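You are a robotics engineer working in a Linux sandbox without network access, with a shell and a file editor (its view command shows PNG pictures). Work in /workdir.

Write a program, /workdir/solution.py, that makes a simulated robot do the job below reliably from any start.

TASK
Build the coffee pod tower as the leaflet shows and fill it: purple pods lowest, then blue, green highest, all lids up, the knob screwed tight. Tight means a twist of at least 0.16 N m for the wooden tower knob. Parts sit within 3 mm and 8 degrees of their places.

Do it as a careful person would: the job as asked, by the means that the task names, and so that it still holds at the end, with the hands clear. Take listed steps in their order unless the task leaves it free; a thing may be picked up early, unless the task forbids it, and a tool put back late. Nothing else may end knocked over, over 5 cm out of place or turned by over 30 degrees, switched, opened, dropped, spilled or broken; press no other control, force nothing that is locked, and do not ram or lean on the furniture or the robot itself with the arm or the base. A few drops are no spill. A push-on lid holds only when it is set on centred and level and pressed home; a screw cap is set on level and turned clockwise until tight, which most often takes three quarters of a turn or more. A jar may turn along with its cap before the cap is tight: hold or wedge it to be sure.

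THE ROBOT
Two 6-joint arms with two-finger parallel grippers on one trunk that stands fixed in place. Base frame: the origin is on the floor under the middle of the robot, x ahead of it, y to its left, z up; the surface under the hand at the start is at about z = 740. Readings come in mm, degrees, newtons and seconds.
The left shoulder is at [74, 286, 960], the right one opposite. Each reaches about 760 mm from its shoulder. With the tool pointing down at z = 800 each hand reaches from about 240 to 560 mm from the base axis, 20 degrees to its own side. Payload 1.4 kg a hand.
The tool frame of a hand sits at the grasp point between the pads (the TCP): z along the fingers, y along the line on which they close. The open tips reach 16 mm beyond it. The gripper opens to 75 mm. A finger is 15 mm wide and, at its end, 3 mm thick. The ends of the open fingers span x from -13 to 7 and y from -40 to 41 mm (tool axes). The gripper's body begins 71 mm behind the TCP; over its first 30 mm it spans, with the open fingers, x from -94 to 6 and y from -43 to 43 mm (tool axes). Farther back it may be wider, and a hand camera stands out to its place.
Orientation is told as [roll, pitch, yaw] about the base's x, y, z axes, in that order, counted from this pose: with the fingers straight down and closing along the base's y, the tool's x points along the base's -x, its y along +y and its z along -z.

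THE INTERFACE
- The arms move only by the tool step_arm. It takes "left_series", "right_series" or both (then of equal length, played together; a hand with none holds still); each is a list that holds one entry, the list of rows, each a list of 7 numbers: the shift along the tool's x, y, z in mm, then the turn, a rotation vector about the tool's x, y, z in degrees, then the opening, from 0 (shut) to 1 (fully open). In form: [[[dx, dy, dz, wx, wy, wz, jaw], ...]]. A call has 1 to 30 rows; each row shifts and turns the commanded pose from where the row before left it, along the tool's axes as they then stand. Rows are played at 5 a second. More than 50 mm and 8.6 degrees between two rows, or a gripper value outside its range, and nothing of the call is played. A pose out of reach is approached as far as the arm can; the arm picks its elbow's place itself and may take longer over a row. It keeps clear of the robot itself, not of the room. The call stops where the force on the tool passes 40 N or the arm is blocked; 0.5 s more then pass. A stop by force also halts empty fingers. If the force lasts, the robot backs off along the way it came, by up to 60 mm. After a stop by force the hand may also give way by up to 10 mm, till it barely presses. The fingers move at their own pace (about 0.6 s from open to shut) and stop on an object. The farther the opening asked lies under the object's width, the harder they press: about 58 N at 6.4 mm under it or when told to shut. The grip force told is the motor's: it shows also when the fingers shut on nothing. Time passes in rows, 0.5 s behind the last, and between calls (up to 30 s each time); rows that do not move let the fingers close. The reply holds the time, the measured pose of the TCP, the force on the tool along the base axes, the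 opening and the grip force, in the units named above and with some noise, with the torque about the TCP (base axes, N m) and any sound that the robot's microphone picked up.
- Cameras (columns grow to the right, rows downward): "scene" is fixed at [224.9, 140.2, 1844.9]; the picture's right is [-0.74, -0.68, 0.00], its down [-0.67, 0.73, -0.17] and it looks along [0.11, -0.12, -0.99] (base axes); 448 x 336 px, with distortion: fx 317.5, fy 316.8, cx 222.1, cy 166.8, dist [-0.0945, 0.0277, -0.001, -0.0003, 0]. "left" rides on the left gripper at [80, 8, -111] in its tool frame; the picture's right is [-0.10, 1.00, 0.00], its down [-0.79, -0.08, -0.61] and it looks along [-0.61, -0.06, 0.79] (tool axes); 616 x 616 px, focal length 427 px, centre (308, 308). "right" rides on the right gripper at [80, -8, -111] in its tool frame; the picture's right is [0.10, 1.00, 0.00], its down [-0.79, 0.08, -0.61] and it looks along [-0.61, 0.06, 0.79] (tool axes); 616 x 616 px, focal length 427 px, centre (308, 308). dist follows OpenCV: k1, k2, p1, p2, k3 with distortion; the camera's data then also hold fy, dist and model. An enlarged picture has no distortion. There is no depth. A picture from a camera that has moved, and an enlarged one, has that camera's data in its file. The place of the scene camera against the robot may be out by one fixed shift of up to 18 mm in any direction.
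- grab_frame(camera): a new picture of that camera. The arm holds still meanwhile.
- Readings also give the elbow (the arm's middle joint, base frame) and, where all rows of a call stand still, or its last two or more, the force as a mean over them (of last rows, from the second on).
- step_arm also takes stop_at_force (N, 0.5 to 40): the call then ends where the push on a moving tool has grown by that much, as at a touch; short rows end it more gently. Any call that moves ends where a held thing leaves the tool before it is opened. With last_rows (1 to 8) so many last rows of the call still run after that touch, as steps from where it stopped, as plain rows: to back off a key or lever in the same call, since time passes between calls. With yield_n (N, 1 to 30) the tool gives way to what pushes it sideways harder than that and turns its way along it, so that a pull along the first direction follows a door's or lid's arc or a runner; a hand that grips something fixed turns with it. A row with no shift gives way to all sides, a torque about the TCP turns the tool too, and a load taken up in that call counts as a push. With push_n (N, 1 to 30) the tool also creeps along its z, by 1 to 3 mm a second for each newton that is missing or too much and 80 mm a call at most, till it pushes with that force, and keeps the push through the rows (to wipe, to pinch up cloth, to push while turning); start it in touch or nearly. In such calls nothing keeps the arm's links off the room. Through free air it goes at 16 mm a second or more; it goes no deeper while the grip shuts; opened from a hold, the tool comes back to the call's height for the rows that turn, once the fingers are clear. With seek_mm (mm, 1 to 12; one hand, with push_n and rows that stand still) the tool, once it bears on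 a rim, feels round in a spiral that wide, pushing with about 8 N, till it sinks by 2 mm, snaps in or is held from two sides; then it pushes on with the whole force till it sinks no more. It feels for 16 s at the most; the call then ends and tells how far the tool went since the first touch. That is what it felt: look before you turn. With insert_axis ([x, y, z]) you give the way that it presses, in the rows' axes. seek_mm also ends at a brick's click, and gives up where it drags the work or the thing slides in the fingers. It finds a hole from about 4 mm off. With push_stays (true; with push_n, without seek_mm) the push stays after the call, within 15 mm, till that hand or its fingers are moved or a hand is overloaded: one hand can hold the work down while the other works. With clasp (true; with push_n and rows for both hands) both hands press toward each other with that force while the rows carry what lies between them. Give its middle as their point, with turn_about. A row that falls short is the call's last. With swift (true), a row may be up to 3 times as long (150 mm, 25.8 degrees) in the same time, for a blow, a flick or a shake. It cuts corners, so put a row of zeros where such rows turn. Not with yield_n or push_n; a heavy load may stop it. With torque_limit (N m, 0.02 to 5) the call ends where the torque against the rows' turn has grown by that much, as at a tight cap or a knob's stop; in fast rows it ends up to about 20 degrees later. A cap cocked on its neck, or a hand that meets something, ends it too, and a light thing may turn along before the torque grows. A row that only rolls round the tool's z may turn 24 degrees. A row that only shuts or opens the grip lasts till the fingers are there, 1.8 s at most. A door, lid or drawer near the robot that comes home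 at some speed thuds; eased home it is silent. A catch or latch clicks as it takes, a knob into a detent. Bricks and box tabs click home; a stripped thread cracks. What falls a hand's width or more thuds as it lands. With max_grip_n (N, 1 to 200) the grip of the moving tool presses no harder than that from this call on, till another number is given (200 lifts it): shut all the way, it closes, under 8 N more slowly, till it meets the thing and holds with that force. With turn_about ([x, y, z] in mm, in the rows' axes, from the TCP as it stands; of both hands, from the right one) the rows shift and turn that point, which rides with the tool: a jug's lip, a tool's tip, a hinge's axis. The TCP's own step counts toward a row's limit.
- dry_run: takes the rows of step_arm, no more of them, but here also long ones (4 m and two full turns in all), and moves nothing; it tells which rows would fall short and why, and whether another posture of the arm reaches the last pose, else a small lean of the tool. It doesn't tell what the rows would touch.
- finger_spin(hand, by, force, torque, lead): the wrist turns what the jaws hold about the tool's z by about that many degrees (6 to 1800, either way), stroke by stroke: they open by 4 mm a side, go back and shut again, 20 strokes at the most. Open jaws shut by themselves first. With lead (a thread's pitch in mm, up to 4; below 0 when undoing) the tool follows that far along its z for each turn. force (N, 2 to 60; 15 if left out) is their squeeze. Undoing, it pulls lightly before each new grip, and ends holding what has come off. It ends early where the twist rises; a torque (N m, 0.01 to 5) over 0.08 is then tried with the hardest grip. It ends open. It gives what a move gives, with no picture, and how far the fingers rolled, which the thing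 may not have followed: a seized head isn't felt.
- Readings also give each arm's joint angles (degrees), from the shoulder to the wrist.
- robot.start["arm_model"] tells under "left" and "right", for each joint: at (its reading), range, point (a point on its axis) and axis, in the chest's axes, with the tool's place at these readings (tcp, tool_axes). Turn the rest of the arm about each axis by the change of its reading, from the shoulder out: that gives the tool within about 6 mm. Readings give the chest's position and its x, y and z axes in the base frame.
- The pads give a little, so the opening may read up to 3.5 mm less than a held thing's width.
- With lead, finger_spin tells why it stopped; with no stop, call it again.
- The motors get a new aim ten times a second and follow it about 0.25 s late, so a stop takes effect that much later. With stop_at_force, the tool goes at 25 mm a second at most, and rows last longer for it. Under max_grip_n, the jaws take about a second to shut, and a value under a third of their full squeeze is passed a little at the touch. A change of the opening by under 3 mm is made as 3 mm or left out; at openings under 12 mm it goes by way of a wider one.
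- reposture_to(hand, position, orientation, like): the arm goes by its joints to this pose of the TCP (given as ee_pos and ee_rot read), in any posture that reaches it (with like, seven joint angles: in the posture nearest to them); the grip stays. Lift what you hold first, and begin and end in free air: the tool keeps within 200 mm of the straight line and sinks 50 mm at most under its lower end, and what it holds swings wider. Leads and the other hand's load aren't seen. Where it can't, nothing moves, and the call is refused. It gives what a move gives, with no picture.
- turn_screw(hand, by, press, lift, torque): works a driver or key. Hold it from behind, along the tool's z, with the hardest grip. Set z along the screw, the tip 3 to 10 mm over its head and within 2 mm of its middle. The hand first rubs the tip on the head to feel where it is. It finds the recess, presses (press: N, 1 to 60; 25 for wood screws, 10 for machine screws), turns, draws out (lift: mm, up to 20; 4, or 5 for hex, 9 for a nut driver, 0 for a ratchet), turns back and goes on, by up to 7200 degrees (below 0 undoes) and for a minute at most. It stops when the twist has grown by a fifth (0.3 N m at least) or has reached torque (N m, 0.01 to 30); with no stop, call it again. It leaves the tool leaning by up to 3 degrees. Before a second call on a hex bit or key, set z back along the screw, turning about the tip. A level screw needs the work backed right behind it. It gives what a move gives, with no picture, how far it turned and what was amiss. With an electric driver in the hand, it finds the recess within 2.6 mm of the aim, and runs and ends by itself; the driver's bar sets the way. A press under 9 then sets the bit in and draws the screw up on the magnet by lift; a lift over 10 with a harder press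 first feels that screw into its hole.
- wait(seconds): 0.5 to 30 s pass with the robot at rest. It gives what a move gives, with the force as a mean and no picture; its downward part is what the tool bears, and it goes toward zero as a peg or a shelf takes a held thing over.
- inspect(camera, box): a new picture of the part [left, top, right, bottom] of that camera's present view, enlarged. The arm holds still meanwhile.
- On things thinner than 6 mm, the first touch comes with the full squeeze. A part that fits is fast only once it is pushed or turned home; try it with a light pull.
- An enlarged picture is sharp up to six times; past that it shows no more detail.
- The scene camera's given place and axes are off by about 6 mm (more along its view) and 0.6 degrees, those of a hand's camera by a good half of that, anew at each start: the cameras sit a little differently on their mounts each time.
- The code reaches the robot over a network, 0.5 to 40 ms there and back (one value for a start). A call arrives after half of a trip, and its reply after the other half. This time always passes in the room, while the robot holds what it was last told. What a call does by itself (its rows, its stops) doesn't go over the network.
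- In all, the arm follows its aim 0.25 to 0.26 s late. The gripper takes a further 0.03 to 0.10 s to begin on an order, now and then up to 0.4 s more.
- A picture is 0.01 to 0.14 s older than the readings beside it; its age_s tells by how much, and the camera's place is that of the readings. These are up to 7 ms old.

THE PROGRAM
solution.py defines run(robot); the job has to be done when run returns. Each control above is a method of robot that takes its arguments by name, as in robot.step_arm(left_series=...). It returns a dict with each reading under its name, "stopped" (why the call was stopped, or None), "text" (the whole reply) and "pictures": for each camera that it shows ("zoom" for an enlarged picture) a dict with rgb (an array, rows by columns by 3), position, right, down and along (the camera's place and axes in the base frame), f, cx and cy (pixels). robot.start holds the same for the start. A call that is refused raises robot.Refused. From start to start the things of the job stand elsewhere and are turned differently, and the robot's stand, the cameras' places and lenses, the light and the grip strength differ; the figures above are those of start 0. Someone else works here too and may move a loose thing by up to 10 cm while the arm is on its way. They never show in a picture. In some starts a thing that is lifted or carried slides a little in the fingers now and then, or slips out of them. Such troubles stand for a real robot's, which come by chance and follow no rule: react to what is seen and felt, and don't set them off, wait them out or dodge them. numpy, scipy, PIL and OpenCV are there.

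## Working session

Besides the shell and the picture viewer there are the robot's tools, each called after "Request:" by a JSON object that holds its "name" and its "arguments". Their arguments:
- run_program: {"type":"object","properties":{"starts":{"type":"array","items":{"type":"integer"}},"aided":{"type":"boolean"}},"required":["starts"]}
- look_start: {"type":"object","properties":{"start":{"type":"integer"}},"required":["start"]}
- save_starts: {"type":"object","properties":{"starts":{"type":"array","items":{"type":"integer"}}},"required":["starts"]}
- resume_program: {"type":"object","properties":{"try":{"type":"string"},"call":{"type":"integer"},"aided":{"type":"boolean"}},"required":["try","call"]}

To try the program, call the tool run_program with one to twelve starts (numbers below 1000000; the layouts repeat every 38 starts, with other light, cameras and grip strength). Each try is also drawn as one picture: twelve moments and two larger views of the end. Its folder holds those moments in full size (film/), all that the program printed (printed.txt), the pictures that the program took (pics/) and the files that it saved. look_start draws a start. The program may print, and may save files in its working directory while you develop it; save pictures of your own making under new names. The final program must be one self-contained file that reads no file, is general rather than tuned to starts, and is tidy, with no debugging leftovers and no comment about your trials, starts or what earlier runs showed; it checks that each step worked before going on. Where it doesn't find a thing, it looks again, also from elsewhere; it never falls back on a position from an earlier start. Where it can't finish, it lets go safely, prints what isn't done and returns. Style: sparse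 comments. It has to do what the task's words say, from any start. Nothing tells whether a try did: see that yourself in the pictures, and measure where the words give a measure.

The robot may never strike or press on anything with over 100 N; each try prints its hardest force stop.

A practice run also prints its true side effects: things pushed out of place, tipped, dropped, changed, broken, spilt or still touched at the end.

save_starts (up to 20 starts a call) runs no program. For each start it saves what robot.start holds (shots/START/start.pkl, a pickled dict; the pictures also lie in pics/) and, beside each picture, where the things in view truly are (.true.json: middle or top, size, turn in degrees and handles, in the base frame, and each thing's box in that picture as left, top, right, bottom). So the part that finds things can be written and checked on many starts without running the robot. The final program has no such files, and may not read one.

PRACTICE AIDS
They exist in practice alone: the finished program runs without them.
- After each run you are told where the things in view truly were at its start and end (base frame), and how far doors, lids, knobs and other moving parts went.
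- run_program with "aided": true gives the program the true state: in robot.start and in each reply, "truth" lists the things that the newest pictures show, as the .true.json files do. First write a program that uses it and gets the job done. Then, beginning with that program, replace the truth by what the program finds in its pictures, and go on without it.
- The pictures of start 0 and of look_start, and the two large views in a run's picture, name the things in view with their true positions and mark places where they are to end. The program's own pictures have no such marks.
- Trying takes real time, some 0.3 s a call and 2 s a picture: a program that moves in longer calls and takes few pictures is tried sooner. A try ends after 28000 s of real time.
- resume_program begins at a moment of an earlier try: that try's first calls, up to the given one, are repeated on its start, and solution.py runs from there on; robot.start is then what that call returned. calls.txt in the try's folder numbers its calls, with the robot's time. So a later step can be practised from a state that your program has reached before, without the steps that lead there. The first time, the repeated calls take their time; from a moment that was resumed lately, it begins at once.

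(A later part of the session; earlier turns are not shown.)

```bash
cd /workdir; cat src/c_plan.py src/e_map.py
```

```text
TABLE = 740.
PLATE, MAST = (168., 872.), (0., 0., 30., 2000.)
# Outlines as (radius, height) from the bottom up.
SHAPE = {
    'pod': [(18, 0), (20.3, 22), (25.5, 45)],
    'sleeve': [(10, 0), (10, 20), (10, 40)],
    'washer': [(13, 0), (13, 8)],
    'knob': [(11, 0), (15.6, 11), (16.75, 13.8), (17.25, 23), (13.75, 30)],
    'tier': [(74, 0), (74, 13), (11.2, 22)],
    'foot': [(74, 0), (74, 10), (13, 16), (6, 17), (7, 200), (3, 222)],
}


class Thing:
    def __init__(self, kind, p, R=np.eye(3), colour=None):
        self.kind, self.p, self.R, self.colour = kind, np.array(p, float), R, colour
        self.height = SHAPE[kind][-1][1]
        self.radius = max(r for r, _ in SHAPE[kind])

    def __str__(self):
        return f'{self.colour} {self.kind}' if self.colour else self.kind

    def moved(self, p, R=None):
        return Thing(self.kind, p, self.R if R is None else R, self.colour)

    def seen_from(self, p, R):
        return self.moved(R.T @ (self.p - p), R.T @ self.R)

    def set_in(self, p, R):
        return self.moved(p + R @ self.p, R @ self.R)

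    def take_pose(self, other):
        self.p, self.R = other.p, other.R

    def same(self, other):
        return self.kind == other.kind and norm(self.p - other.p) < max(.7 * self.radius, 14)

    def lean(self):
        return deg(np.arccos(np.clip(self.R[2, 2], -1, 1)))

    def point(self, h):
        return self.p + h * self.R[:, 2]

    def skin(self):
        rings = [r * heading(np.linspace(0, 360, int(r / 2) + 6, endpoint=False)) + h * UP for r, h in SHAPE[self.kind]]
        return self.p + np.concatenate(rings) @ self.R.T

    def solids(self):
        """Upright cylinders (x, y, radius, top) that hold the thing."""
        if self.lean() < 12:
            return [(*self.p[:2], r, self.p[2] + h) for r, h in SHAPE[self.kind][1:]]
        middle, skin = self.point(self.height / 2), self.skin()
        return [(*middle[:2], apart(skin, middle).max(), skin[:, 2].max())]


def block(*spans, step=9.):
    """Points over the faces of a box."""
    sides = [np.linspace(a, b, int((b - a) / step) + 2) for a, b in spans]
    points = np.stack(np.meshgrid(*sides, indexing='ij'), -1)
    outer = np.ones(points.shape[:3], bool)
    outer[1:-1, 1:-1, 1:-1] = False
    return points[outer]


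def hand_points(opening, side):
    """Points of the fingers and of the rest of the hand, in the tool's axes."""
    fingers = []
    for z in np.linspace(16, -60, 10):
        back = np.interp(z, [-52, -38, 16], [-95, -60, -5])
        thick = np.interp(z, [-50, 16], [27, 3])
        for x in np.linspace(back, 7, int((7 - back) / 9) + 2):
            fingers += [(x, s * (opening / 2 + y), z) for s in (-1, 1) for y in (0, thick)]
    wide = max(46, opening / 2 + 28)
    body = [block((-95, 8), (-wide, wide), (-86, -64), step=11), block((-95, -16), (-28, 28), (-150, -100), step=22),
            block((8, 70), (4 * side - 8, 4 * side + 8), (-126, -118), step=11),
            block((69, 103), (8 * side - 15, 8 * side + 15), (-138, -104), step=11)]
    return np.array(fingers), np.concatenate(body)


def gap(points, solids, radius=0.):
    """Least distance from each set of points to the cylinders."""
    points = points.astype(np.float32)
    least = np.full(points.shape[:-2], 60.)
    low, high = points.reshape(-1, 3).min(0) - 60 - radius, points.reshape(-1, 3).max(0) + 60 + radius
    for x, y, r, top in np.float32(solids):
        if top > low[2] and low[0] - r < x < high[0] + r and low[1] - r < y < high[1] + r:
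            out, over = np.hypot(points[..., 0] - x, points[..., 1] - y) - r, points[..., 2] - top
            d = np.where((out > 0) & (over > 0), np.hypot(out, over), np.maximum(out, over))
            least = np.minimum(least, d.min(-1) - radius)
    return least


def over_plate(points):
    """Least distance from each set of points to the plate that carries the arms."""
    ahead, over = points[..., 0] - PLATE[0], points[..., 2] - PLATE[1]
    return np.where((ahead > 0) & (over > 0), np.hypot(ahead, over), np.maximum(ahead, over)).min(-1)


def pose(stance):
    """A stance is the TCP's x, y, z with the tool's yaw and tilt."""
    return stance[..., :3], aim(stance[..., 3], stance[..., 4])


def stances(p, point, yaw, tilt):
    """Stances that bring this point of the tool to p."""
    yaw, tilt = np.broadcast_arrays(np.array(yaw, float), np.array(tilt, float))
    tcp = p - (aim(yaw, tilt) @ np.array(point, float)[..., None])[..., 0]
    return np.concatenate([tcp, yaw[..., None], tilt[..., None]], -1)


def lifted(stance, dz):
    return stance + np.array([0, 0, dz, 0, 0])


class Planner(Arm):
    rear = np.inf

    def __init__(self, robot, name):
        super().__init__(robot, name)
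        self.shunned = []

    def stance(self):
        p, R = self.tool(self.goal)
        yaw = bearing(R[:, 1]) - 90
        return np.array([*p, wrap(yaw), deg(np.arctan2(-R[:, 2] @ heading(yaw), -R[2, 2]))])

    def polar(self, s):
        a = bearing(s[..., :3] - self.base)
        return np.stack([a, apart(s, self.base), s[..., 2], wrap(s[..., 3] - a), s[..., 4]], -1)

    def unpolar(self, c):
        c = np.asarray(c, float)
        xy = self.base[:2] + c[..., 1:2] * heading(c[..., 0])[..., :2]
        return np.concatenate([xy, np.stack([c[..., 2], c[..., 0] + c[..., 3], c[..., 4]], -1)], -1)

    def reach(self, stances):
        with np.errstate(invalid='ignore'):
            return slack(self.solve(*pose(stances)))

    def room(self, stances, solids, opening, moving=False):
        """Clearance of the arm at each stance; on the move also of the load, and from low things that may have been moved."""
        p, R = pose(stances)
        fingers, body = hand_points(opening, self.side)
        if moving and self.load:
            fingers = np.concatenate([fingers, self.load.skin()])
        points = p[..., None, :] + np.concatenate([fingers, body]) @ np.swapaxes(R, -1, -2)
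        _, _, joints, W = forward(self.base, np.nan_to_num(inverse(self.base, p, R)))
        elbow, knuckle, wrist = (joints[..., k, :] for k in (1, 2, 3))
        links = [wrist + W @ [x, 0, 10] for x in (0, 30, 58)] + [knuckle + t * (elbow - knuckle) for t in np.arange(0, .9, .12)]
        ground = points[..., 0 if moving else len(fingers):, 2].min(-1) - TABLE - (38 if moving else 14)
        leaflet = (self.rear + .6 * (points[..., 2] - TABLE) - points[..., 0]).min(-1)
        links, solids = np.stack(links, -2), [*solids, MAST]
        column = (*self.base[:2], 80, self.base[2] + 30)
        return np.min([gap(points, solids + [column]), gap(links, solids, 42.), over_plate(points), over_plate(links) - 42, ground, leaflet], 0)

    def rate(self, options, solids, opening, rise, extra=0.):
        """Cost and index of the best of these stances from which the hand can go straight up by rise."""
        cost = np.full(len(options), np.inf)
        reach = np.minimum(self.reach(options), self.reach(lifted(options, rise)))
        good = reach > 4
        if good.any():
            room = np.min([self.room(lifted(options[good], dz), solids, opening) for dz in np.linspace(0, rise, 3)], 0)
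            cost[good] = np.where(room > 3, 20 / np.clip(room, 3, 20), np.inf) + 15 / np.minimum(reach[good], 25)
            _, radius, _, twist, tilt = self.polar(options).T
            cost += extra + np.square((radius - 360) / 150) + np.square(twist / 80) + np.abs(tilt + 10) / 60
            for stance, penalty in self.shunned:
                cost[(apart(options, stance) < 15) & (np.abs(wrap(options[:, 3] - stance[3])) < 25)] += penalty
        return cost.min(), cost.argmin()

    def viewpoint(self, p, solids, twist=0., tilt=0., distance=190.):
        """A free stance from which the camera sees p, as near as may be to the wishes."""
        twists, tilts, distances = (part.ravel() for part in np.meshgrid(np.arange(-120, 121, 15), np.arange(-40, 21, 10), (170, 200, 240, 290, 350, 420)))
        points = self.lens()[0] + distances[:, None] * [-.34, 0, .94]
        options = stances(p, points, bearing(p - self.base) + twists, tilts)
        order = np.argsort(np.abs(twists - twist) / 30 + np.abs(tilts - tilt) / 10 + np.abs(distances - distance) / 40)
        options = options[order][self.reach(options[order]) > 6]
        for k in range(0, len(options), 25):
            for stance in options[k:k + 25][self.room(options[k:k + 25], solids, self.opening(), True) > 22]:
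                return stance
        raise Trouble('no place to look from')

    def length(self, a, b):
        d = a - b
        return norm(np.stack([rad(d[..., 0]) * (a[..., 1] + b[..., 1]) / 2, d[..., 1], d[..., 2], 3 * d[..., 3], 4 * d[..., 4]], -1), axis=-1)

    def between(self, a, b, step):
        return self.unpolar(a + np.linspace(0, 1, int(self.length(a, b) / step) + 2)[:, None] * (b - a))

    def route(self, start, end, solids):
        """Polar corner points of a short, clear way between two stances."""
        opening = max(self.opening(), 75 * self.jaw)
        ends = np.array([start, end])
        a, b = self.polar(ends)
        near, tight = self.room(ends, solids, opening, True), min(1.5, self.reach(ends).min() - .3)

        def clear(stances):
            need = np.minimum(margin, (near - 1.5 + .2 * norm(stances[:, None, :3] - ends[:, :3], axis=-1)).min(1))
            return (self.reach(stances) > tight) & (self.room(stances, solids, opening, True) > need)

        def free(one, other):
            return all(clear(self.between(one, other, step)).all() for step in (45, 8))

        rungs = [(r, z, keep) for z in (max(a[2], b[2]) + 10, 930, 1000, 1030) for r, keep in ((900, 1), (390, 1), (290, .3))]
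        ladder = [[c[0], min(c[1], r), max(c[2], z), c[3] * keep, c[4] * keep] for c in (a, b) for r, z, keep in rungs]
        rng = np.random.default_rng(0)
        t = rng.choice([0, 0, .25, .5, .75, 1, 1], (200, 1))
        vias = a + t * (b - a) + rng.uniform([-20, -200, -30, -40, -25], [20, 50, 220, 40, 10], (200, 5)) * rng.uniform(.2, 1, (200, 1))
        for margin, count, rounds in ((16, 0, 300), (16, 100, 900), (9, 200, 1500)):
            if free(a, b):
                return [a, b]
            nodes = np.unique(np.concatenate([ladder, vias[:count]]), axis=0)
            nodes = np.concatenate([[a, b], nodes[clear(self.unpolar(nodes))]])
            cost, checked = self.length(nodes[:, None], nodes[None]) + 50, set()
            for _ in range(rounds):
                total, before = dijkstra(cost, indices=0, return_predecessors=True)
                if np.isinf(total[1]):
                    break
                way = [1]
                while way[0] != 0:
                    way.insert(0, before[way[0]])
                for i, j in sorted(zip(way, way[1:]), key=min):
                    if (i, j) not in checked and not free(nodes[i], nodes[j]):
                        cost[i, j] = cost[j, i] = np.inf
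                        break
                    checked.add((i, j))
                else:
                    return nodes[way]
        self.shunned.append((end, np.inf))
        raise Trouble('there is no clear way')

    def travel(self, stance, solids, step=32.):
        way = self.route(self.stance(), stance, solids)
        path = []
        for a, b in zip(way, way[1:]):
            q = self.solve(*pose(self.between(a, b, step)[1:]))
            path += [*q, q[-1]]
        self.lag = np.zeros(6)
        self.shunned.append((stance, 3))
        self.play(path)
        self.shunned.pop()


STEPS = [name for colour in HUES for name in ('tier', *4 * [f'{colour} pod'], 'sleeve')] + ['washer', 'knob']
PARTS = ['foot'] + STEPS


class Survey:
    """Works out from many pictures both where things stand and how the arms differ from their readings."""

    def __init__(self, arms):
        self.arms, self.views, self.marks = arms, [], []

    def add(self, view):
        """Notes what shows in the view; view.things tells what is expected."""
        found = [thing for kind in SHAPE for thing in view.find(kind)]
        for thing in view.things:
            if not any(thing.same(other) for other in found):
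                fitted, seen, share = view.follow(thing, CLOSE[thing.kind])
                if seen > .5 and share > .66:
                    found.append(fitted)
        view.found = [thing.seen_from(view.p, view.R) for thing in found]
        for thing in view.found:
            height = {'tier': RING, 'foot': 12, 'knob': 21}.get(thing.kind, thing.height)
            for p in seats(thing, RING) if thing.kind == 'tier' else [thing.point(height)]:
                self.marks.append((len(self.views), str(thing), height, p / norm(p)))
        self.views.append(view)

    def review(self):
        """Goes through all the pictures again with the present calibration."""
        views, self.views, self.marks = self.views, [], []
        for view in views:
            self.add(view)

    def rays(self, xs):
        """Origin and direction of each mark's line of sight, with these calibrations."""
        index, _, _, rays = zip(*self.marks)
        p, R = np.zeros((len(self.views), 3)), np.zeros((len(self.views), 3, 3))
        for arm, x in zip(self.arms, xs):
            own = [k for k, view in enumerate(self.views) if view.arm is arm]
            if own:
                p[own], R[own] = arm.eye(np.array([self.views[k].q for k in own]), x)
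        return p[list(index)], np.einsum('nij,nj->ni', R[list(index)], np.array(rays))

    def places(self, xs):
        p, d = self.rays(xs)
        z = TABLE + 3 + np.array([mark[2] for mark in self.marks])
        return p + d * ((z - p[:, 2]) / d[:, 2])[:, None]

    def alike(self):
        index, names = (np.array([mark[k] for mark in self.marks]) for k in (0, 1))
        return (names[:, None] == names) & (index[:, None] != index)

    def sides(self):
        return np.array([self.views[mark[0]].arm.side for mark in self.marks])

    def search(self, pairs, which, values):
        """Tries values for some of the joint offsets, and keeps those with which the pairs of marks agree best."""
        x = np.array([arm.x for arm in self.arms])
        places = self.places(x)
        i, j = np.nonzero(np.triu(self.alike() & pairs & (apart(places[:, None], places[None]) < 130)))
        trials = np.stack(np.meshgrid(*values), -1).reshape(-1, len(values))
        scores = []
        for x[which] in trials:
            places = self.places(x)
            scores.append(np.exp(-(apart(places[i], places[j]) / 10) ** 2).sum() - .02 * np.square(x[which]).sum())
        x[which] = trials[np.argmax(scores)]
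        for arm, part in zip(self.arms, x):
            arm.x = part

    def groups(self, within, together):
        """Rows that tell which marks are one and the same point."""
        places = self.places([arm.x for arm in self.arms])
        sides = self.sides()
        near = self.alike() & (apart(places[:, None], places[None]) < within) & (together | (sides[:, None] == sides))
        rows = []
        while near.any():
            k = near.sum(1).argmax()
            row = near[k] | (np.arange(len(near)) == k)
            near[row], near[:, row] = False, False
            rows.append(row)
        return np.array(rows)

    def adjust(self, within, together=True, sure=False):
        rows = self.groups(within, together)
        group, used = np.nonzero(rows)
        heights = np.array([self.marks[row.argmax()][2] for row in rows])
        levels, doubt = np.full(len(rows), TABLE + 3), np.full(len(rows), 2.)
        prior, spread = np.tile(Arm.PRIOR, 2), np.tile(Arm.SPREAD, 2)
        ranges = norm(self.places([arm.x for arm in self.arms]) - self.rays([arm.x for arm in self.arms])[0], axis=1)[used]
        error = .25 + ranges / 800

        def misses(x):
            p, d = (part[used] for part in self.rays(x.reshape(2, -1)))
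            across = np.eye(3) - d[:, :, None] * d[:, None]
            weighed = across / error[:, None, None] ** 2
            A = np.einsum('gn,nij->gij', rows[:, used] & (group == np.arange(len(rows))[:, None]), weighed) + np.outer(UP, UP) / doubt[:, None, None] ** 2
            b = np.zeros((len(rows), 3))
            np.add.at(b, group, np.einsum('nij,nj->ni', weighed, p))
            points = np.linalg.solve(A, (b + UP * ((levels + heights) / doubt ** 2)[:, None])[..., None])[..., 0]
            return np.einsum('nij,nj->ni', across, points[group] - p), points[:, 2] - heights

        def residuals(x):
            off, bases = misses(x)
            return np.r_[(off / error[:, None]).ravel(), (bases - levels) / doubt, (x - prior) / spread]

        x, plain = np.concatenate([arm.x for arm in self.arms]), error
        for _ in range(4):
            off, bases = misses(x)
            size = norm(off, axis=1) / plain
            error = plain * np.sqrt(1 + (size / max(1.5, 2 * np.median(size))) ** 2)
            if sure:
                levels = np.where(bases > TABLE + 2, TABLE + 4, TABLE)
                doubt = .4 + np.abs(bases - levels) / 2
            x = least_squares(residuals, x, x_scale=spread, max_nfev=3).x
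        for arm, part in zip(self.arms, x.reshape(2, -1)):
            arm.x = part

    def calibrate(self):
        if not self.arms[0].fitted:
            sides, wide, narrow = self.sides(), np.arange(-9, 9.1, 1.5), np.arange(-4, 4.1, .5)
            for k, arm in enumerate(self.arms):
                self.search(np.outer(sides == arm.side, sides == arm.side), np.s_[k, 3:6], [(-2.5, 0, 2.5), wide, wide])
            self.adjust(20, False)
            self.search(sides[:, None] != sides, np.s_[:, 0], [narrow, narrow])
            self.adjust(20)
        self.adjust(12)
        self.adjust(9, sure=True)
        for arm in self.arms:
            arm.fitted = True
        for view in self.views:
            view.settle()

    def things(self):
        """The parts that the newest pictures bear out best."""
        guesses = []
        for view in self.views[::-1]:
            for thing in view.found:
                thing = thing.set_in(view.p, view.R)
                ray = thing.point(thing.height) - view.p
                p = at(view.p + ray * (TABLE + 3 + thing.height - view.p[2]) / ray[2], TABLE + 3)
                if thing.kind == 'foot':
                    p = at(thing.p, TABLE)
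                if not any(str(other) == str(thing) and apart(other.p, p) < 14 for other in guesses):
                    guesses.append(Thing(thing.kind, p, turn(2, rad(bearing(thing.R[:, 0]))), thing.colour))
        scores = []
        for thing in guesses:
            shares, places = [], []
            for view in self.views[::-1]:
                view.things = [other for other in guesses if apart(other.p, thing.p) > other.radius + thing.radius]
                if len(shares) < 5 and apart(view.p, thing.p) < 1.6 * (view.p[2] - TABLE):
                    fitted, seen, share = view.follow(thing, LOOSE[thing.kind])
                    if seen > .5:
                        shares.append(share)
                        if share > .6:
                            places.append(fitted)
            weights = .65 ** np.arange(len(shares))
            scores.append(weights @ shares / (weights.sum() + .3))
            if places:
                thing.take_pose(places[0])
        things = []
        for k in np.argsort(scores)[::-1]:
            thing = guesses[k]
            free = all(apart(thing.p, other.p) > .7 * (thing.radius + other.radius) for other in things)
            if scores[k] > .33 and free and [str(other) for other in things].count(str(thing)) < PARTS.count(str(thing)):
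                things.append(thing)
        return things


class Ground:
    """Finds the two square trays by their colours."""
    STEP, HALF, RIM = 4., 173., 8.

    def __init__(self, views, things):
        low, high = at(AREA[0], TABLE + 2), at(AREA[1], TABLE + 2)
        layers = {}
        for view in views:
            for thing in things:
                view.hide(thing.skin() if thing.kind != 'foot' else thing.p + thing.radius * ROUND, 5)
            image, valid = view.flat(low, high, self.STEP)
            view.settle()
            layers.setdefault(view.arm, []).append(np.ma.array(np.diff(np.log(image + 8)), mask=~np.dstack([valid, valid])))
        left, right = (np.ma.median(np.ma.array(stack), 0) for stack in layers.values())
        right += np.ma.median((left - right).reshape(-1, 2), 0).filled(0)
        tint = np.ma.mean(np.ma.array([left, right]), 0)
        self.points = low + self.STEP * np.stack([*np.indices(tint.shape[:2])[::-1], np.zeros(tint.shape[:2])], -1)
        outside = np.array([apart(self.points, thing.p) - thing.radius for thing in things])
        misses = []
        for kind in ('pod', 'tier', 'foot'):
            around = outside[[thing.kind == kind for thing in things]].min(0)
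            misses.append(norm(tint.data - np.ma.median(tint[(around > 4) & (around < 14)], 0).data, axis=2))
        sort = np.where(np.min(misses, 0) < .15, np.argmin(misses, 0), 2)
        known = ~tint.mask[..., 0]
        self.trays = [self.square(np.float32(known * ((sort == k) - .4)), np.median([thing.p for thing in things if thing.kind == kind], 0))
                      for k, kind in enumerate(('pod', 'tier'))]
        self.front, self.back = (np.min([p[0] for p, _ in self.trays]) + d for d in (-self.HALF, self.HALF))

    def square(self, member, near):
        offsets = self.STEP * np.moveaxis(np.indices((111, 111))[::-1] - 55, 0, -1)
        turns = turn(2, rad(np.arange(-8, 8.1)))[:, :2, :2]
        scores = []
        for R in turns:
            out = np.abs(offsets @ R).max(-1) - self.HALF
            scores.append(cv2.filter2D(member, -1, -np.tanh(out / 3) * np.exp(-(out / 25) ** 2)) * (apart(self.points, near) < 150))
        k, row, column = np.unravel_index(np.argmax(scores), np.shape(scores))
        return self.points[row, column, :2], turns[k]

    def outside(self, p):
        """How far p lies outside the nearer tray."""
        return np.min([np.abs((p[..., :2] - middle) @ R).max(-1) for middle, R in self.trays], 0) - self.HALF

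    def level(self, p):
        return TABLE + 4 * (self.outside(p) < 0)

    def rim(self, p):
        return np.abs(self.outside(p) + self.RIM / 2) - self.RIM / 2

    def room(self, p):
        """Radius of the level ground round p, on a tray or between the two."""
        (right, _), (left, _) = self.trays
        between = np.min([p[..., 0] - self.front + 20, self.back - p[..., 0], p[..., 1] - right[1], left[1] - p[..., 1]], 0)
        return np.where(self.outside(p) < 0, self.rim(p), np.minimum(self.rim(p), between))
```

```bash
cd /workdir; cat src/d_see.py
```

```text
AREA = np.array([[130., -580.], [790., 840.]])
HUES = {'purple': 277., 'blue': 211., 'green': 138.}
RISE, FALL, EDGE, RIDGE = range(4)
SEAT, DISC, RING, PRINT = 50.1, 4., 12.8, 20.35
TIP, POST = TABLE + 222, 9.9
ROUND = heading(np.arange(0, 360, 5))
# Radius and height of the circle by which each kind is spotted.
MARK = {'pod': (PRINT, 45), 'sleeve': (8.75, 40), 'washer': (13, 5), 'knob': (16.5, 21), 'disc': (74, 4), 'ring': (21.3, RING)}
# Circles on which a kind's colour is read, and its range of hue, saturation and value.
PAINT = {
    'pod': ((17, 18, 23), 45, (100, .07, .3), (310, 1, 1)),
    'sleeve': ((8.75,), 40, (0, 0, .45), (360, .42, 1)),
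    'washer': ((7, 9, 11), 8, (32, .35, .25), (66, 1, 1)),
    'knob': ((4, 8, 12), 30, (4, .17, .12), (34, .8, .72)),
    'tier': ((28, 40, 52, 64), DISC, (0, 0, 0), (360, .3, .62)),
    'foot': ((28, 40, 52, 64), 9, (0, 0, 0), (360, .3, .62)),
}
# How far a fit may shift (mm) and turn (degrees) a thing that stands on the table.
LOOSE = {
    'pod': (3, 3, .5, 1, 1, .01), 'sleeve': (3, 3, .15, .3, .3, .01), 'washer': (3, 3, .15, .7, .7, .01),
    'knob': (3, 3, .15, 3, 3, .01), 'tier': (3, 3, .5, .1, .1, 5), 'foot': (3, 3, .3, .05, .05, .01),
}
CLOSE = {kind: (4, 4, 1.5) + spread[3:] for kind, spread in LOOSE.items()} | {'tier': (4, 4, 2, .4, .4, 4)}


def seats(tier, h=0.):
    return tier.p + (SEAT * heading(np.arange(45, 360, 90)) + h * UP) @ tier.R.T


def lathe(profile):
    return np.concatenate([r * ROUND + h * UP for r, h in profile])


def contour(thing, eye):
    """Points, tangents, outward directions and sorts of the edges that show from eye, in the thing's frame."""
    eye = (eye - thing.p) @ thing.R
    parts = []

    def circle(middle, r, count, sort, side=0):
        out = heading(np.arange(count) * 360 / count)
        facing = out @ (eye - middle) / max(eye[2] - middle[2], apart(eye, middle))
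        keep = (eye[2] > middle[2] + .15 * apart(eye, middle)) & ((facing > .25) if side > 0 else (facing < -.12) if side else np.ones(count, bool))
        parts.append((middle + r * out[keep], np.cross(UP, out[keep]), out[keep], np.full(keep.sum(), sort)))

    def flanks(middle, r, heights):
        if apart(eye, middle) > max(eye[2], 2 * r):
            out = np.repeat(heading(bearing(eye - middle) + deg(np.arccos(r / apart(eye, middle))) * np.array([1, -1])), len(heights), 0)
            parts.append((middle + r * out + np.tile(heights, 2)[:, None] * UP, 0 * out + UP, out, np.full(len(out), RISE)))

    def flatten(points):
        rays = (points - eye) @ np.linalg.svd((thing.height / 2 * UP - eye)[None])[2].T
        return np.float32(rays[:, 1:] / np.abs(rays[:, :1]))

    def outline(profile, count, sort, beside=None):
        skin = lathe(profile)
        flat = flatten(skin)
        hull = cv2.convexHull(flat, returnPoints=False)[:, 0]
        hull = np.append(hull, hull[0])
        run = np.append(0, np.cumsum(norm(np.diff(flat[hull], axis=0), axis=1)))
        t = np.arange(count) * run[-1] / count
        points, ahead, behind = (np.stack([np.interp((t + d) % run[-1], run, c) for c in skin[hull].T], 1) for d in np.array([0, .2, -.2]) * t[1])
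        along, out = (v / norm(v, axis=1, keepdims=True) for v in (ahead - behind, points - skin.mean(0)))
        keep = np.ones(count, bool)
        if beside:
            other = cv2.convexHull(flatten(lathe(beside)))
            keep = np.array([cv2.pointPolygonTest(other, uv, False) < 0 for uv in flatten(points).tolist()])
        parts.append((points[keep], along[keep], out[keep], np.full(keep.sum(), sort)))

    top = thing.height * UP
    if thing.kind == 'pod':
        circle(top, PRINT, 64, RIDGE)
        body, flange = [(17.2, 0), (18, 1.2), (22.1, 43)], [(25.5, 43.2), (25.5, 45)]
        outline(body, 40, EDGE, flange)
        outline(flange, 32, EDGE, body if eye[2] < 60 else None)
    elif thing.kind == 'sleeve':
        circle(top, 7.5, 28, RISE)
        circle(top, 10, 28, FALL)
        outline(SHAPE['sleeve'], 36, EDGE)
    elif thing.kind == 'washer':
        outline([(12.1, 0), (13, .9), (13, 7.1), (12.1, 8)], 48, EDGE)
        circle(top, 5, 12, EDGE)
    elif thing.kind == 'knob':
        outline(SHAPE['knob'][1:], 56, EDGE)
        circle(top, SHAPE['knob'][-1][0], 40, EDGE, 1)
    elif thing.kind == 'foot':
        outline([(74, 0), (74, 9)], 90, RISE)
        circle(15 * UP, 13, 32, FALL)
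    else:
        outline([(73.4, 0), (74, .6), (74, DISC - .6), (73.4, DISC)], 90, RISE)
        rings = SEAT * heading(np.arange(45, 360, 90))
        for seat in rings:
            circle(seat + RING * UP, 20, 36, RISE, -1)
            circle(seat + 13.2 * UP, 22.9, 30, FALL, 1)
            circle(seat + 3.8 * UP, 22.9, 30, RISE, 1)
            flanks(seat, 22.9, np.linspace(5.5, 10.5, 5))
        circle(21.5 * UP, 11.05, 24, FALL, 1)
        flanks(0 * UP, 10.8, np.linspace(6, 19, 8))
        parts = [np.concatenate(part) for part in zip(*parts)]
        points, free = parts[0], True
        sight = eye - points
        for middle, r, h in [(seat, 22.9, 13.6) for seat in rings] + [(0 * UP, 11, 22.4)]:
            t = ((middle - points)[:, :2] * sight[:, :2]).sum(1) / apart(eye, points) ** 2
            t = np.clip(t, 0, np.maximum(h - points[:, 2], 0) / sight[:, 2])
            free &= (apart(points + t[:, None] * sight, middle) > r + 1.2) | (apart(points, middle) < r + .1)
        return [part[free] for part in parts]
    return [np.concatenate(part) for part in zip(*parts)]


def votes(feature, valid, radius, blur, level, ridge=False):
    """How well each pixel is the middle of a circle that is higher inside, or of a bright ring."""
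    feature = cv2.GaussianBlur(feature, (0, 0), blur)
    valid = cv2.erode(np.uint8(valid), np.ones((int(3 * blur) * 2 + 1,) * 2, np.uint8)).astype(np.float32)
    gy, gx = np.gradient(feature * blur / level)
    if ridge:
        (gxy, gxx), gyy = np.gradient(gx * blur), np.gradient(gy * blur, axis=0)
    pad, (rows, columns) = int(radius) + 1, feature.shape
    score, count = np.zeros((2, rows + 2 * pad, columns + 2 * pad), np.float32)
    for c, s, _ in np.float32(heading(np.arange(0, 180, 15))):
        if ridge:
            main = gxx * -(c * c) - gxy * (2 * c * s) - gyy * (s * s)
            cross = gxx + gyy + main
        else:
            main, cross = gx * -c - gy * s, gy * c - gx * s
        vote = valid * main / np.sqrt(1 + main * main + 4 * cross * cross)
        for side in (1, -1):
            x, y = (pad - side * int(round(radius * t)) for t in (c, s))
            score[y:y + rows, x:x + columns] += vote if ridge or side > 0 else -vote
            count[y:y + rows, x:x + columns] += valid
    return (score / np.maximum(count, 16))[pad:-pad, pad:-pad]


class View:
    def __init__(self, arm, picture, things=()):
        self.arm, self.q, self.opening, self.things = arm, arm.joints(), arm.opening(), list(things)
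        self.image = cv2.GaussianBlur(picture['rgb'].astype(np.float32), (0, 0), .7)
        self.f, self.c = picture['f'], np.array([picture['cx'], picture['cy']]) - .5
        self.settle()

    def settle(self):
        """Takes over the arm's present calibration."""
        self.p, self.R = self.arm.eye(self.q)
        p, R = self.arm.tool(self.q)
        fingers = hand_points(self.opening, self.arm.side)[0]
        plate = block((-60, 8), (-200, 200), (-66, -60), step=400)
        self.free = np.ones(self.image.shape[:2], np.float32)
        self.free[:2] = self.free[:, :2] = self.free[:, -2:] = 0
        for part in (fingers[fingers[:, 1] > 0], fingers[fingers[:, 1] < 0], plate):
            self.hide(p + part @ R.T, 3 if self.arm.fitted else 10)
        self.free[int(self.project(p + R @ [8, 0, -60])[1]):] = 0

    def hide(self, points, margin=3):
        if ((points - self.p) @ self.R[:, 2]).min() > 5:
            hull = cv2.convexHull(np.int32(self.project(points)))
            cv2.fillConvexPoly(self.free, hull, 0)
            cv2.polylines(self.free, [hull], True, 0, 2 * margin)

    def project(self, points):
        local = (points - self.p) @ self.R
        return self.f * local[..., :2] / np.maximum(local[..., 2:], 1) + self.c

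    def ray(self, uv):
        """Unit direction in the camera's axes."""
        ray = np.append((uv - self.c) / self.f, 1)
        return ray / norm(ray)

    def sample(self, uv, image=None):
        uv = np.float32(uv).reshape(-1, uv.shape[-2], 2)
        return cv2.remap(self.image if image is None else image, uv, None, cv2.INTER_LINEAR)

    def shows(self, points):
        return self.sample(self.project(points), self.free)[0] > .99

    def flat(self, low, high, step):
        """The picture laid onto the level rectangle from low to high, and where that is good."""
        K = np.array([[self.f, 0, self.c[0]], [0, self.f, self.c[1]], [0, 0, 1]])
        H = K @ self.R.T @ np.array([[step, 0, 0], [0, step, 0], low - self.p]).T
        size = tuple(int(n) for n in (high - low)[:2] / step)
        image, free = (cv2.warpPerspective(layer, H, size, flags=cv2.INTER_LINEAR | cv2.WARP_INVERSE_MAP) for layer in (self.image, self.free))
        x, y = np.ogrid[:size[0], :size[1]]
        ahead = H[2, 0] * x + H[2, 1] * y + H[2, 2] > 0
        near = np.hypot(low[0] + step * x - self.p[0], low[1] + step * y - self.p[1]) < 1.9 * (self.p[2] - low[2])
        return image, (free > .99) & (ahead & near).T

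    def spot(self, kind, base=TABLE + 2, near=None, within=120., least=.42):
        """Places at which the round mark of an upright thing of this kind seems to show, the best first."""
        radius, height = MARK[kind]
        step = 2.5 if kind == 'disc' else 1.4 if radius > 12 else 1.
        grid = np.stack(np.meshgrid(*(np.arange(a, b, 20) for a, b in AREA.T), base + height), -1).reshape(-1, 3)
        grid = grid[self.shows(grid) & (apart(grid, self.p) < 1.8 * (self.p[2] - base - height))]
        if near is not None:
            grid = grid[apart(grid, near) < within + radius + 15]
        if not len(grid):
            return []
        low, high = grid.min(0) - [30, 30, 0], grid.max(0) + 30
        image, valid = self.flat(low, high, step)
        red, green, blue = np.moveaxis(np.log(image + 10), -1, 0)
        if kind in ('pod', 'sleeve', 'ring'):
            score = votes(np.minimum(np.minimum(red, green), blue), valid, radius / step, 1.2, .012, True)
        elif kind == 'washer':
            score = votes(green - blue, valid, radius / step, 1.5, .05)
        else:
            score = votes(-red - green, valid, radius / step, 1.6, .09)
        size = int(radius / step) | 1
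        rows, columns = np.nonzero((score > least) & (score == cv2.dilate(score, np.ones((size, size), np.uint8))))
        found = [(score[i, j], at(low + [step * j, step * i, 0], base)) for i, j in zip(rows, columns)]
        return [p for _, p in sorted(found, key=lambda f: -f[0]) if near is None or apart(p, near) < within][:30]

    def covered(self, points, owner):
        """Which of the owner's points lie behind other things."""
        hidden = np.zeros(len(points), bool)
        for thing in self.things:
            if thing.same(owner) or apart(thing.p, owner.p) > thing.radius + owner.radius + apart(owner.p, self.p):
                continue
            radii, heights = np.transpose(SHAPE[thing.kind])
            h = np.arange(1, thing.height + .1, 3.5)
            local, eye = (points - thing.p) @ thing.R, (self.p - thing.p) @ thing.R
            t = (h - local[:, 2:]) / (eye[2] - local[:, 2:])
            off = np.hypot(*(local[:, k:k + 1] + t * (eye[k] - local[:, k:k + 1]) for k in (0, 1)))
            hidden |= ((t > .01) & (t < 1) & (off < np.interp(h, heights, radii) + 1)).any(1)
        return hidden

    def edges(self, thing, reach):
        """The thing's contour points, and for each the nearest strong edge across it."""
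        local, along, out, sort = contour(thing, self.p)
        points = thing.p + local @ thing.R.T
        uv = self.project(points)
        normal = (self.project(points + .1 * along @ thing.R.T) - uv)[:, ::-1] * [1, -1]
        normal /= norm(normal, axis=1, keepdims=True) + 1e-9
        normal *= np.sign(((self.project(points + .1 * out @ thing.R.T) - uv) * normal).sum(1, keepdims=True))
        t = np.arange(-reach - 2.5, reach + 2.51, .5)
        lines = uv[:, None] + t[:, None] * normal[:, None]
        colours, free = self.sample(lines), self.sample(lines, self.free) > .99
        shown = free[:, len(t) // 2 - 4:len(t) // 2 + 5].all(1) & ~self.covered(points, thing)
        slope, white = colours[:, 7:-3] - colours[:, 3:-7], colours.min(2)
        ridge = 2 * white[:, 5:-5] - white[:, :-10] - white[:, 10:]
        reply = np.choose(sort[:, None], [slope.mean(2), -slope.mean(2), norm(slope, axis=2) / 1.7, ridge]) * free[:, 5:-5]
        t, each = t[5:-5], np.arange(len(uv))
        peaks = np.where((reply[:, 1:-1] >= reply[:, :-2]) & (reply[:, 1:-1] > reply[:, 2:]), reply[:, 1:-1], 0)
        k = (peaks * np.exp(-(t[1:-1] / reach) ** 2)).argmax(1) + 1
        a, b, c = (reply[each, k + d] for d in (-1, 0, 1))
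        offset = t[k] + np.clip(.25 * (a - c) / np.minimum(a - 2 * b + c, -1e-6), -.5, .5)
        return points, uv + offset[:, None] * normal, normal, shown, shown & (peaks[each, k - 1] > 4.5), offset, sort

    def fit(self, things, spread, reaches=(5, 3, 2)):
        """The things moved as one onto their edges; spread tells how far they may shift (mm) and turn (degrees)."""
        pivot, moved = things[-1].point(things[-1].height), np.zeros(6)
        weights = np.diag(1 / np.square(np.array(spread, float)))

        def placed():
            R = spin(moved[3:])
            return [thing.moved(pivot + moved[:3] + R @ (thing.p - pivot), R @ thing.R) for thing in things]

        for reach in reaches:
            points, found, normal, _, good, _, sort = (np.concatenate(part) for part in zip(*(self.edges(thing, reach) for thing in placed())))
            if good.sum() < 8:
                break
            local, found, normal = (points[good] - pivot - moved[:3]) @ spin(moved[3:]), found[good], normal[good]
            trust = np.where(sort[good] == EDGE, 1., 2.5)
            for _ in range(4):
                arms = local @ spin(moved[3:]).T
                points = pivot + moved[:3] + arms
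                miss = ((self.project(points) - found) * normal).sum(1)
                seen = (points - self.p) @ self.R
                pull = self.f * np.c_[normal / seen[:, 2:], -(normal * seen[:, :2]).sum(1) / seen[:, 2] ** 2] @ self.R.T
                slopes = np.c_[pull, rad(np.cross(arms, pull))]
                weight = trust / (1 + (miss / (reach / 4)) ** 2)
                moved -= np.linalg.solve(slopes.T @ (slopes * weight[:, None]) + weights, slopes.T @ (weight * miss) + weights @ moved)
        return placed()

    def hue(self, thing):
        """The thing's hue in the picture, or None if its colour doesn't suit its kind."""
        radii, height, low, high = PAINT[thing.kind]
        points = thing.p + np.concatenate([r * heading(np.arange(0, 360, 15)) + height * UP for r in radii]) @ thing.R.T
        colours = self.sample(self.project(points))[0][self.shows(points) & ~self.covered(points, thing)]
        if len(colours) > 5:
            hsv = cv2.cvtColor(np.median(colours, 0)[None, None] / 255, cv2.COLOR_RGB2HSV)[0, 0]
            if (hsv >= low).all() and (hsv <= high).all():
                return hsv[0]

    def match(self, thing):
        """The share of the thing's contour that is in view, and how well that part agrees with the picture."""
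        _, _, _, shown, good, offset, sort = self.edges(thing, 3)
        hit = good & (np.abs(offset) < .9)
        share = np.mean([hit[sort == k].sum() / max(shown[sort == k].sum(), 8) for k in np.unique(sort)])
        sight = self.p - thing.point(thing.height)
        return shown.mean(), share * (sight @ thing.R[:, 2] < .42 * norm(sight) or self.hue(thing) is not None)

    def follow(self, thing, spread, tries=((7, 4, 2), (15, 11, 7, 4, 3, 2))):
        """The thing where it shows near its expected place, with the share in view and the match."""
        results = [(thing, 0., 0.)]
        for reaches in tries:
            if results[-1][2] < .7 and self.shows(thing.skin()).any():
                fitted, = self.fit([thing], spread, reaches)
                results.append((fitted, *self.match(fitted)))
        return max(results[::-1], key=lambda result: result[2])

    def post(self, foot, low):
        """The level direction across the line of sight, and how far along it the post shows beside its place."""
        across = np.cross(UP, foot.p - self.p) / apart(foot.p, self.p)
        offsets, heights = np.arange(-26, 26.1, .2), np.arange(max(low + 6, TIP - 110), TIP - 33)
        uv = self.project(at(foot.p, 0) + offsets[:, None] * across + heights[:, None, None] * UP)
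        strip, free = self.sample(uv), self.sample(uv, self.free) > .99
        free = free[:, 3:] & free[:, :-3]
        edges = (np.sqrt(norm(strip[:, 3:] - strip[:, :-3], axis=2)) * free).sum(0) / np.maximum(free.sum(0), 12)
        offsets, sides = offsets[:-3] + .3, np.abs(across @ foot.R)
        halves = 4.35 * sides.sum() + .6 * sides.max() + np.arange(-.3, .31, .1)
        pairs = np.array([[np.interp(offsets + s * half, offsets, edges, 0, 0) for s in (-1, 1)] for half in halves])
        scores = (pairs.min(1) + .3 * pairs.max(1)).max(0) / 1.3
        if scores.max() < 1.5 * np.median(edges[free.any(0)]):
            raise Trouble('the post does not show')
        return across, offsets[scores.argmax()]

    def guesses(self, kind, base, near, within):
        if kind not in ('tier', 'foot'):
            return [Thing(kind, p) for p in self.spot(kind, base, near, within)]
        found = []
        for p in self.spot('disc', base, near, within):
            if self.hue(Thing(kind, p)) is not None:
                rings = [ring for ring in self.spot('ring', base, p, 58, .5) if apart(ring, p) > 42]
                if kind == 'tier' and len(rings) > 1:
                    yaw = bearing(heading(4 * bearing(np.array(rings[:4]) - p)).sum(0)) / 4 - 45
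                    found.append(Thing(kind, p, turn(2, rad(yaw))))
                elif kind == 'foot' and len(rings) < 2:
                    found.append(Thing(kind, p))
        return found

    def find(self, kind, base=TABLE + 2, near=None, within=120.):
        """The upright things of this kind that clearly show."""
        spread = LOOSE[kind] if self.arm.fitted else (6, 6, 12, 4, 4, 5)
        found = []
        for guess in self.guesses(kind, base, near, within):
            if self.hue(guess) is not None:
                thing, = self.fit([guess], spread)
                seen, share = self.match(thing)
                if seen > .45 and share > .66 and all(apart(thing.p, other.p) > thing.radius for other in found):
                    if kind == 'pod':
                        thing.colour = min(HUES, key=lambda name: abs(HUES[name] - self.hue(thing)))
                    found.append(thing)
        return found
```

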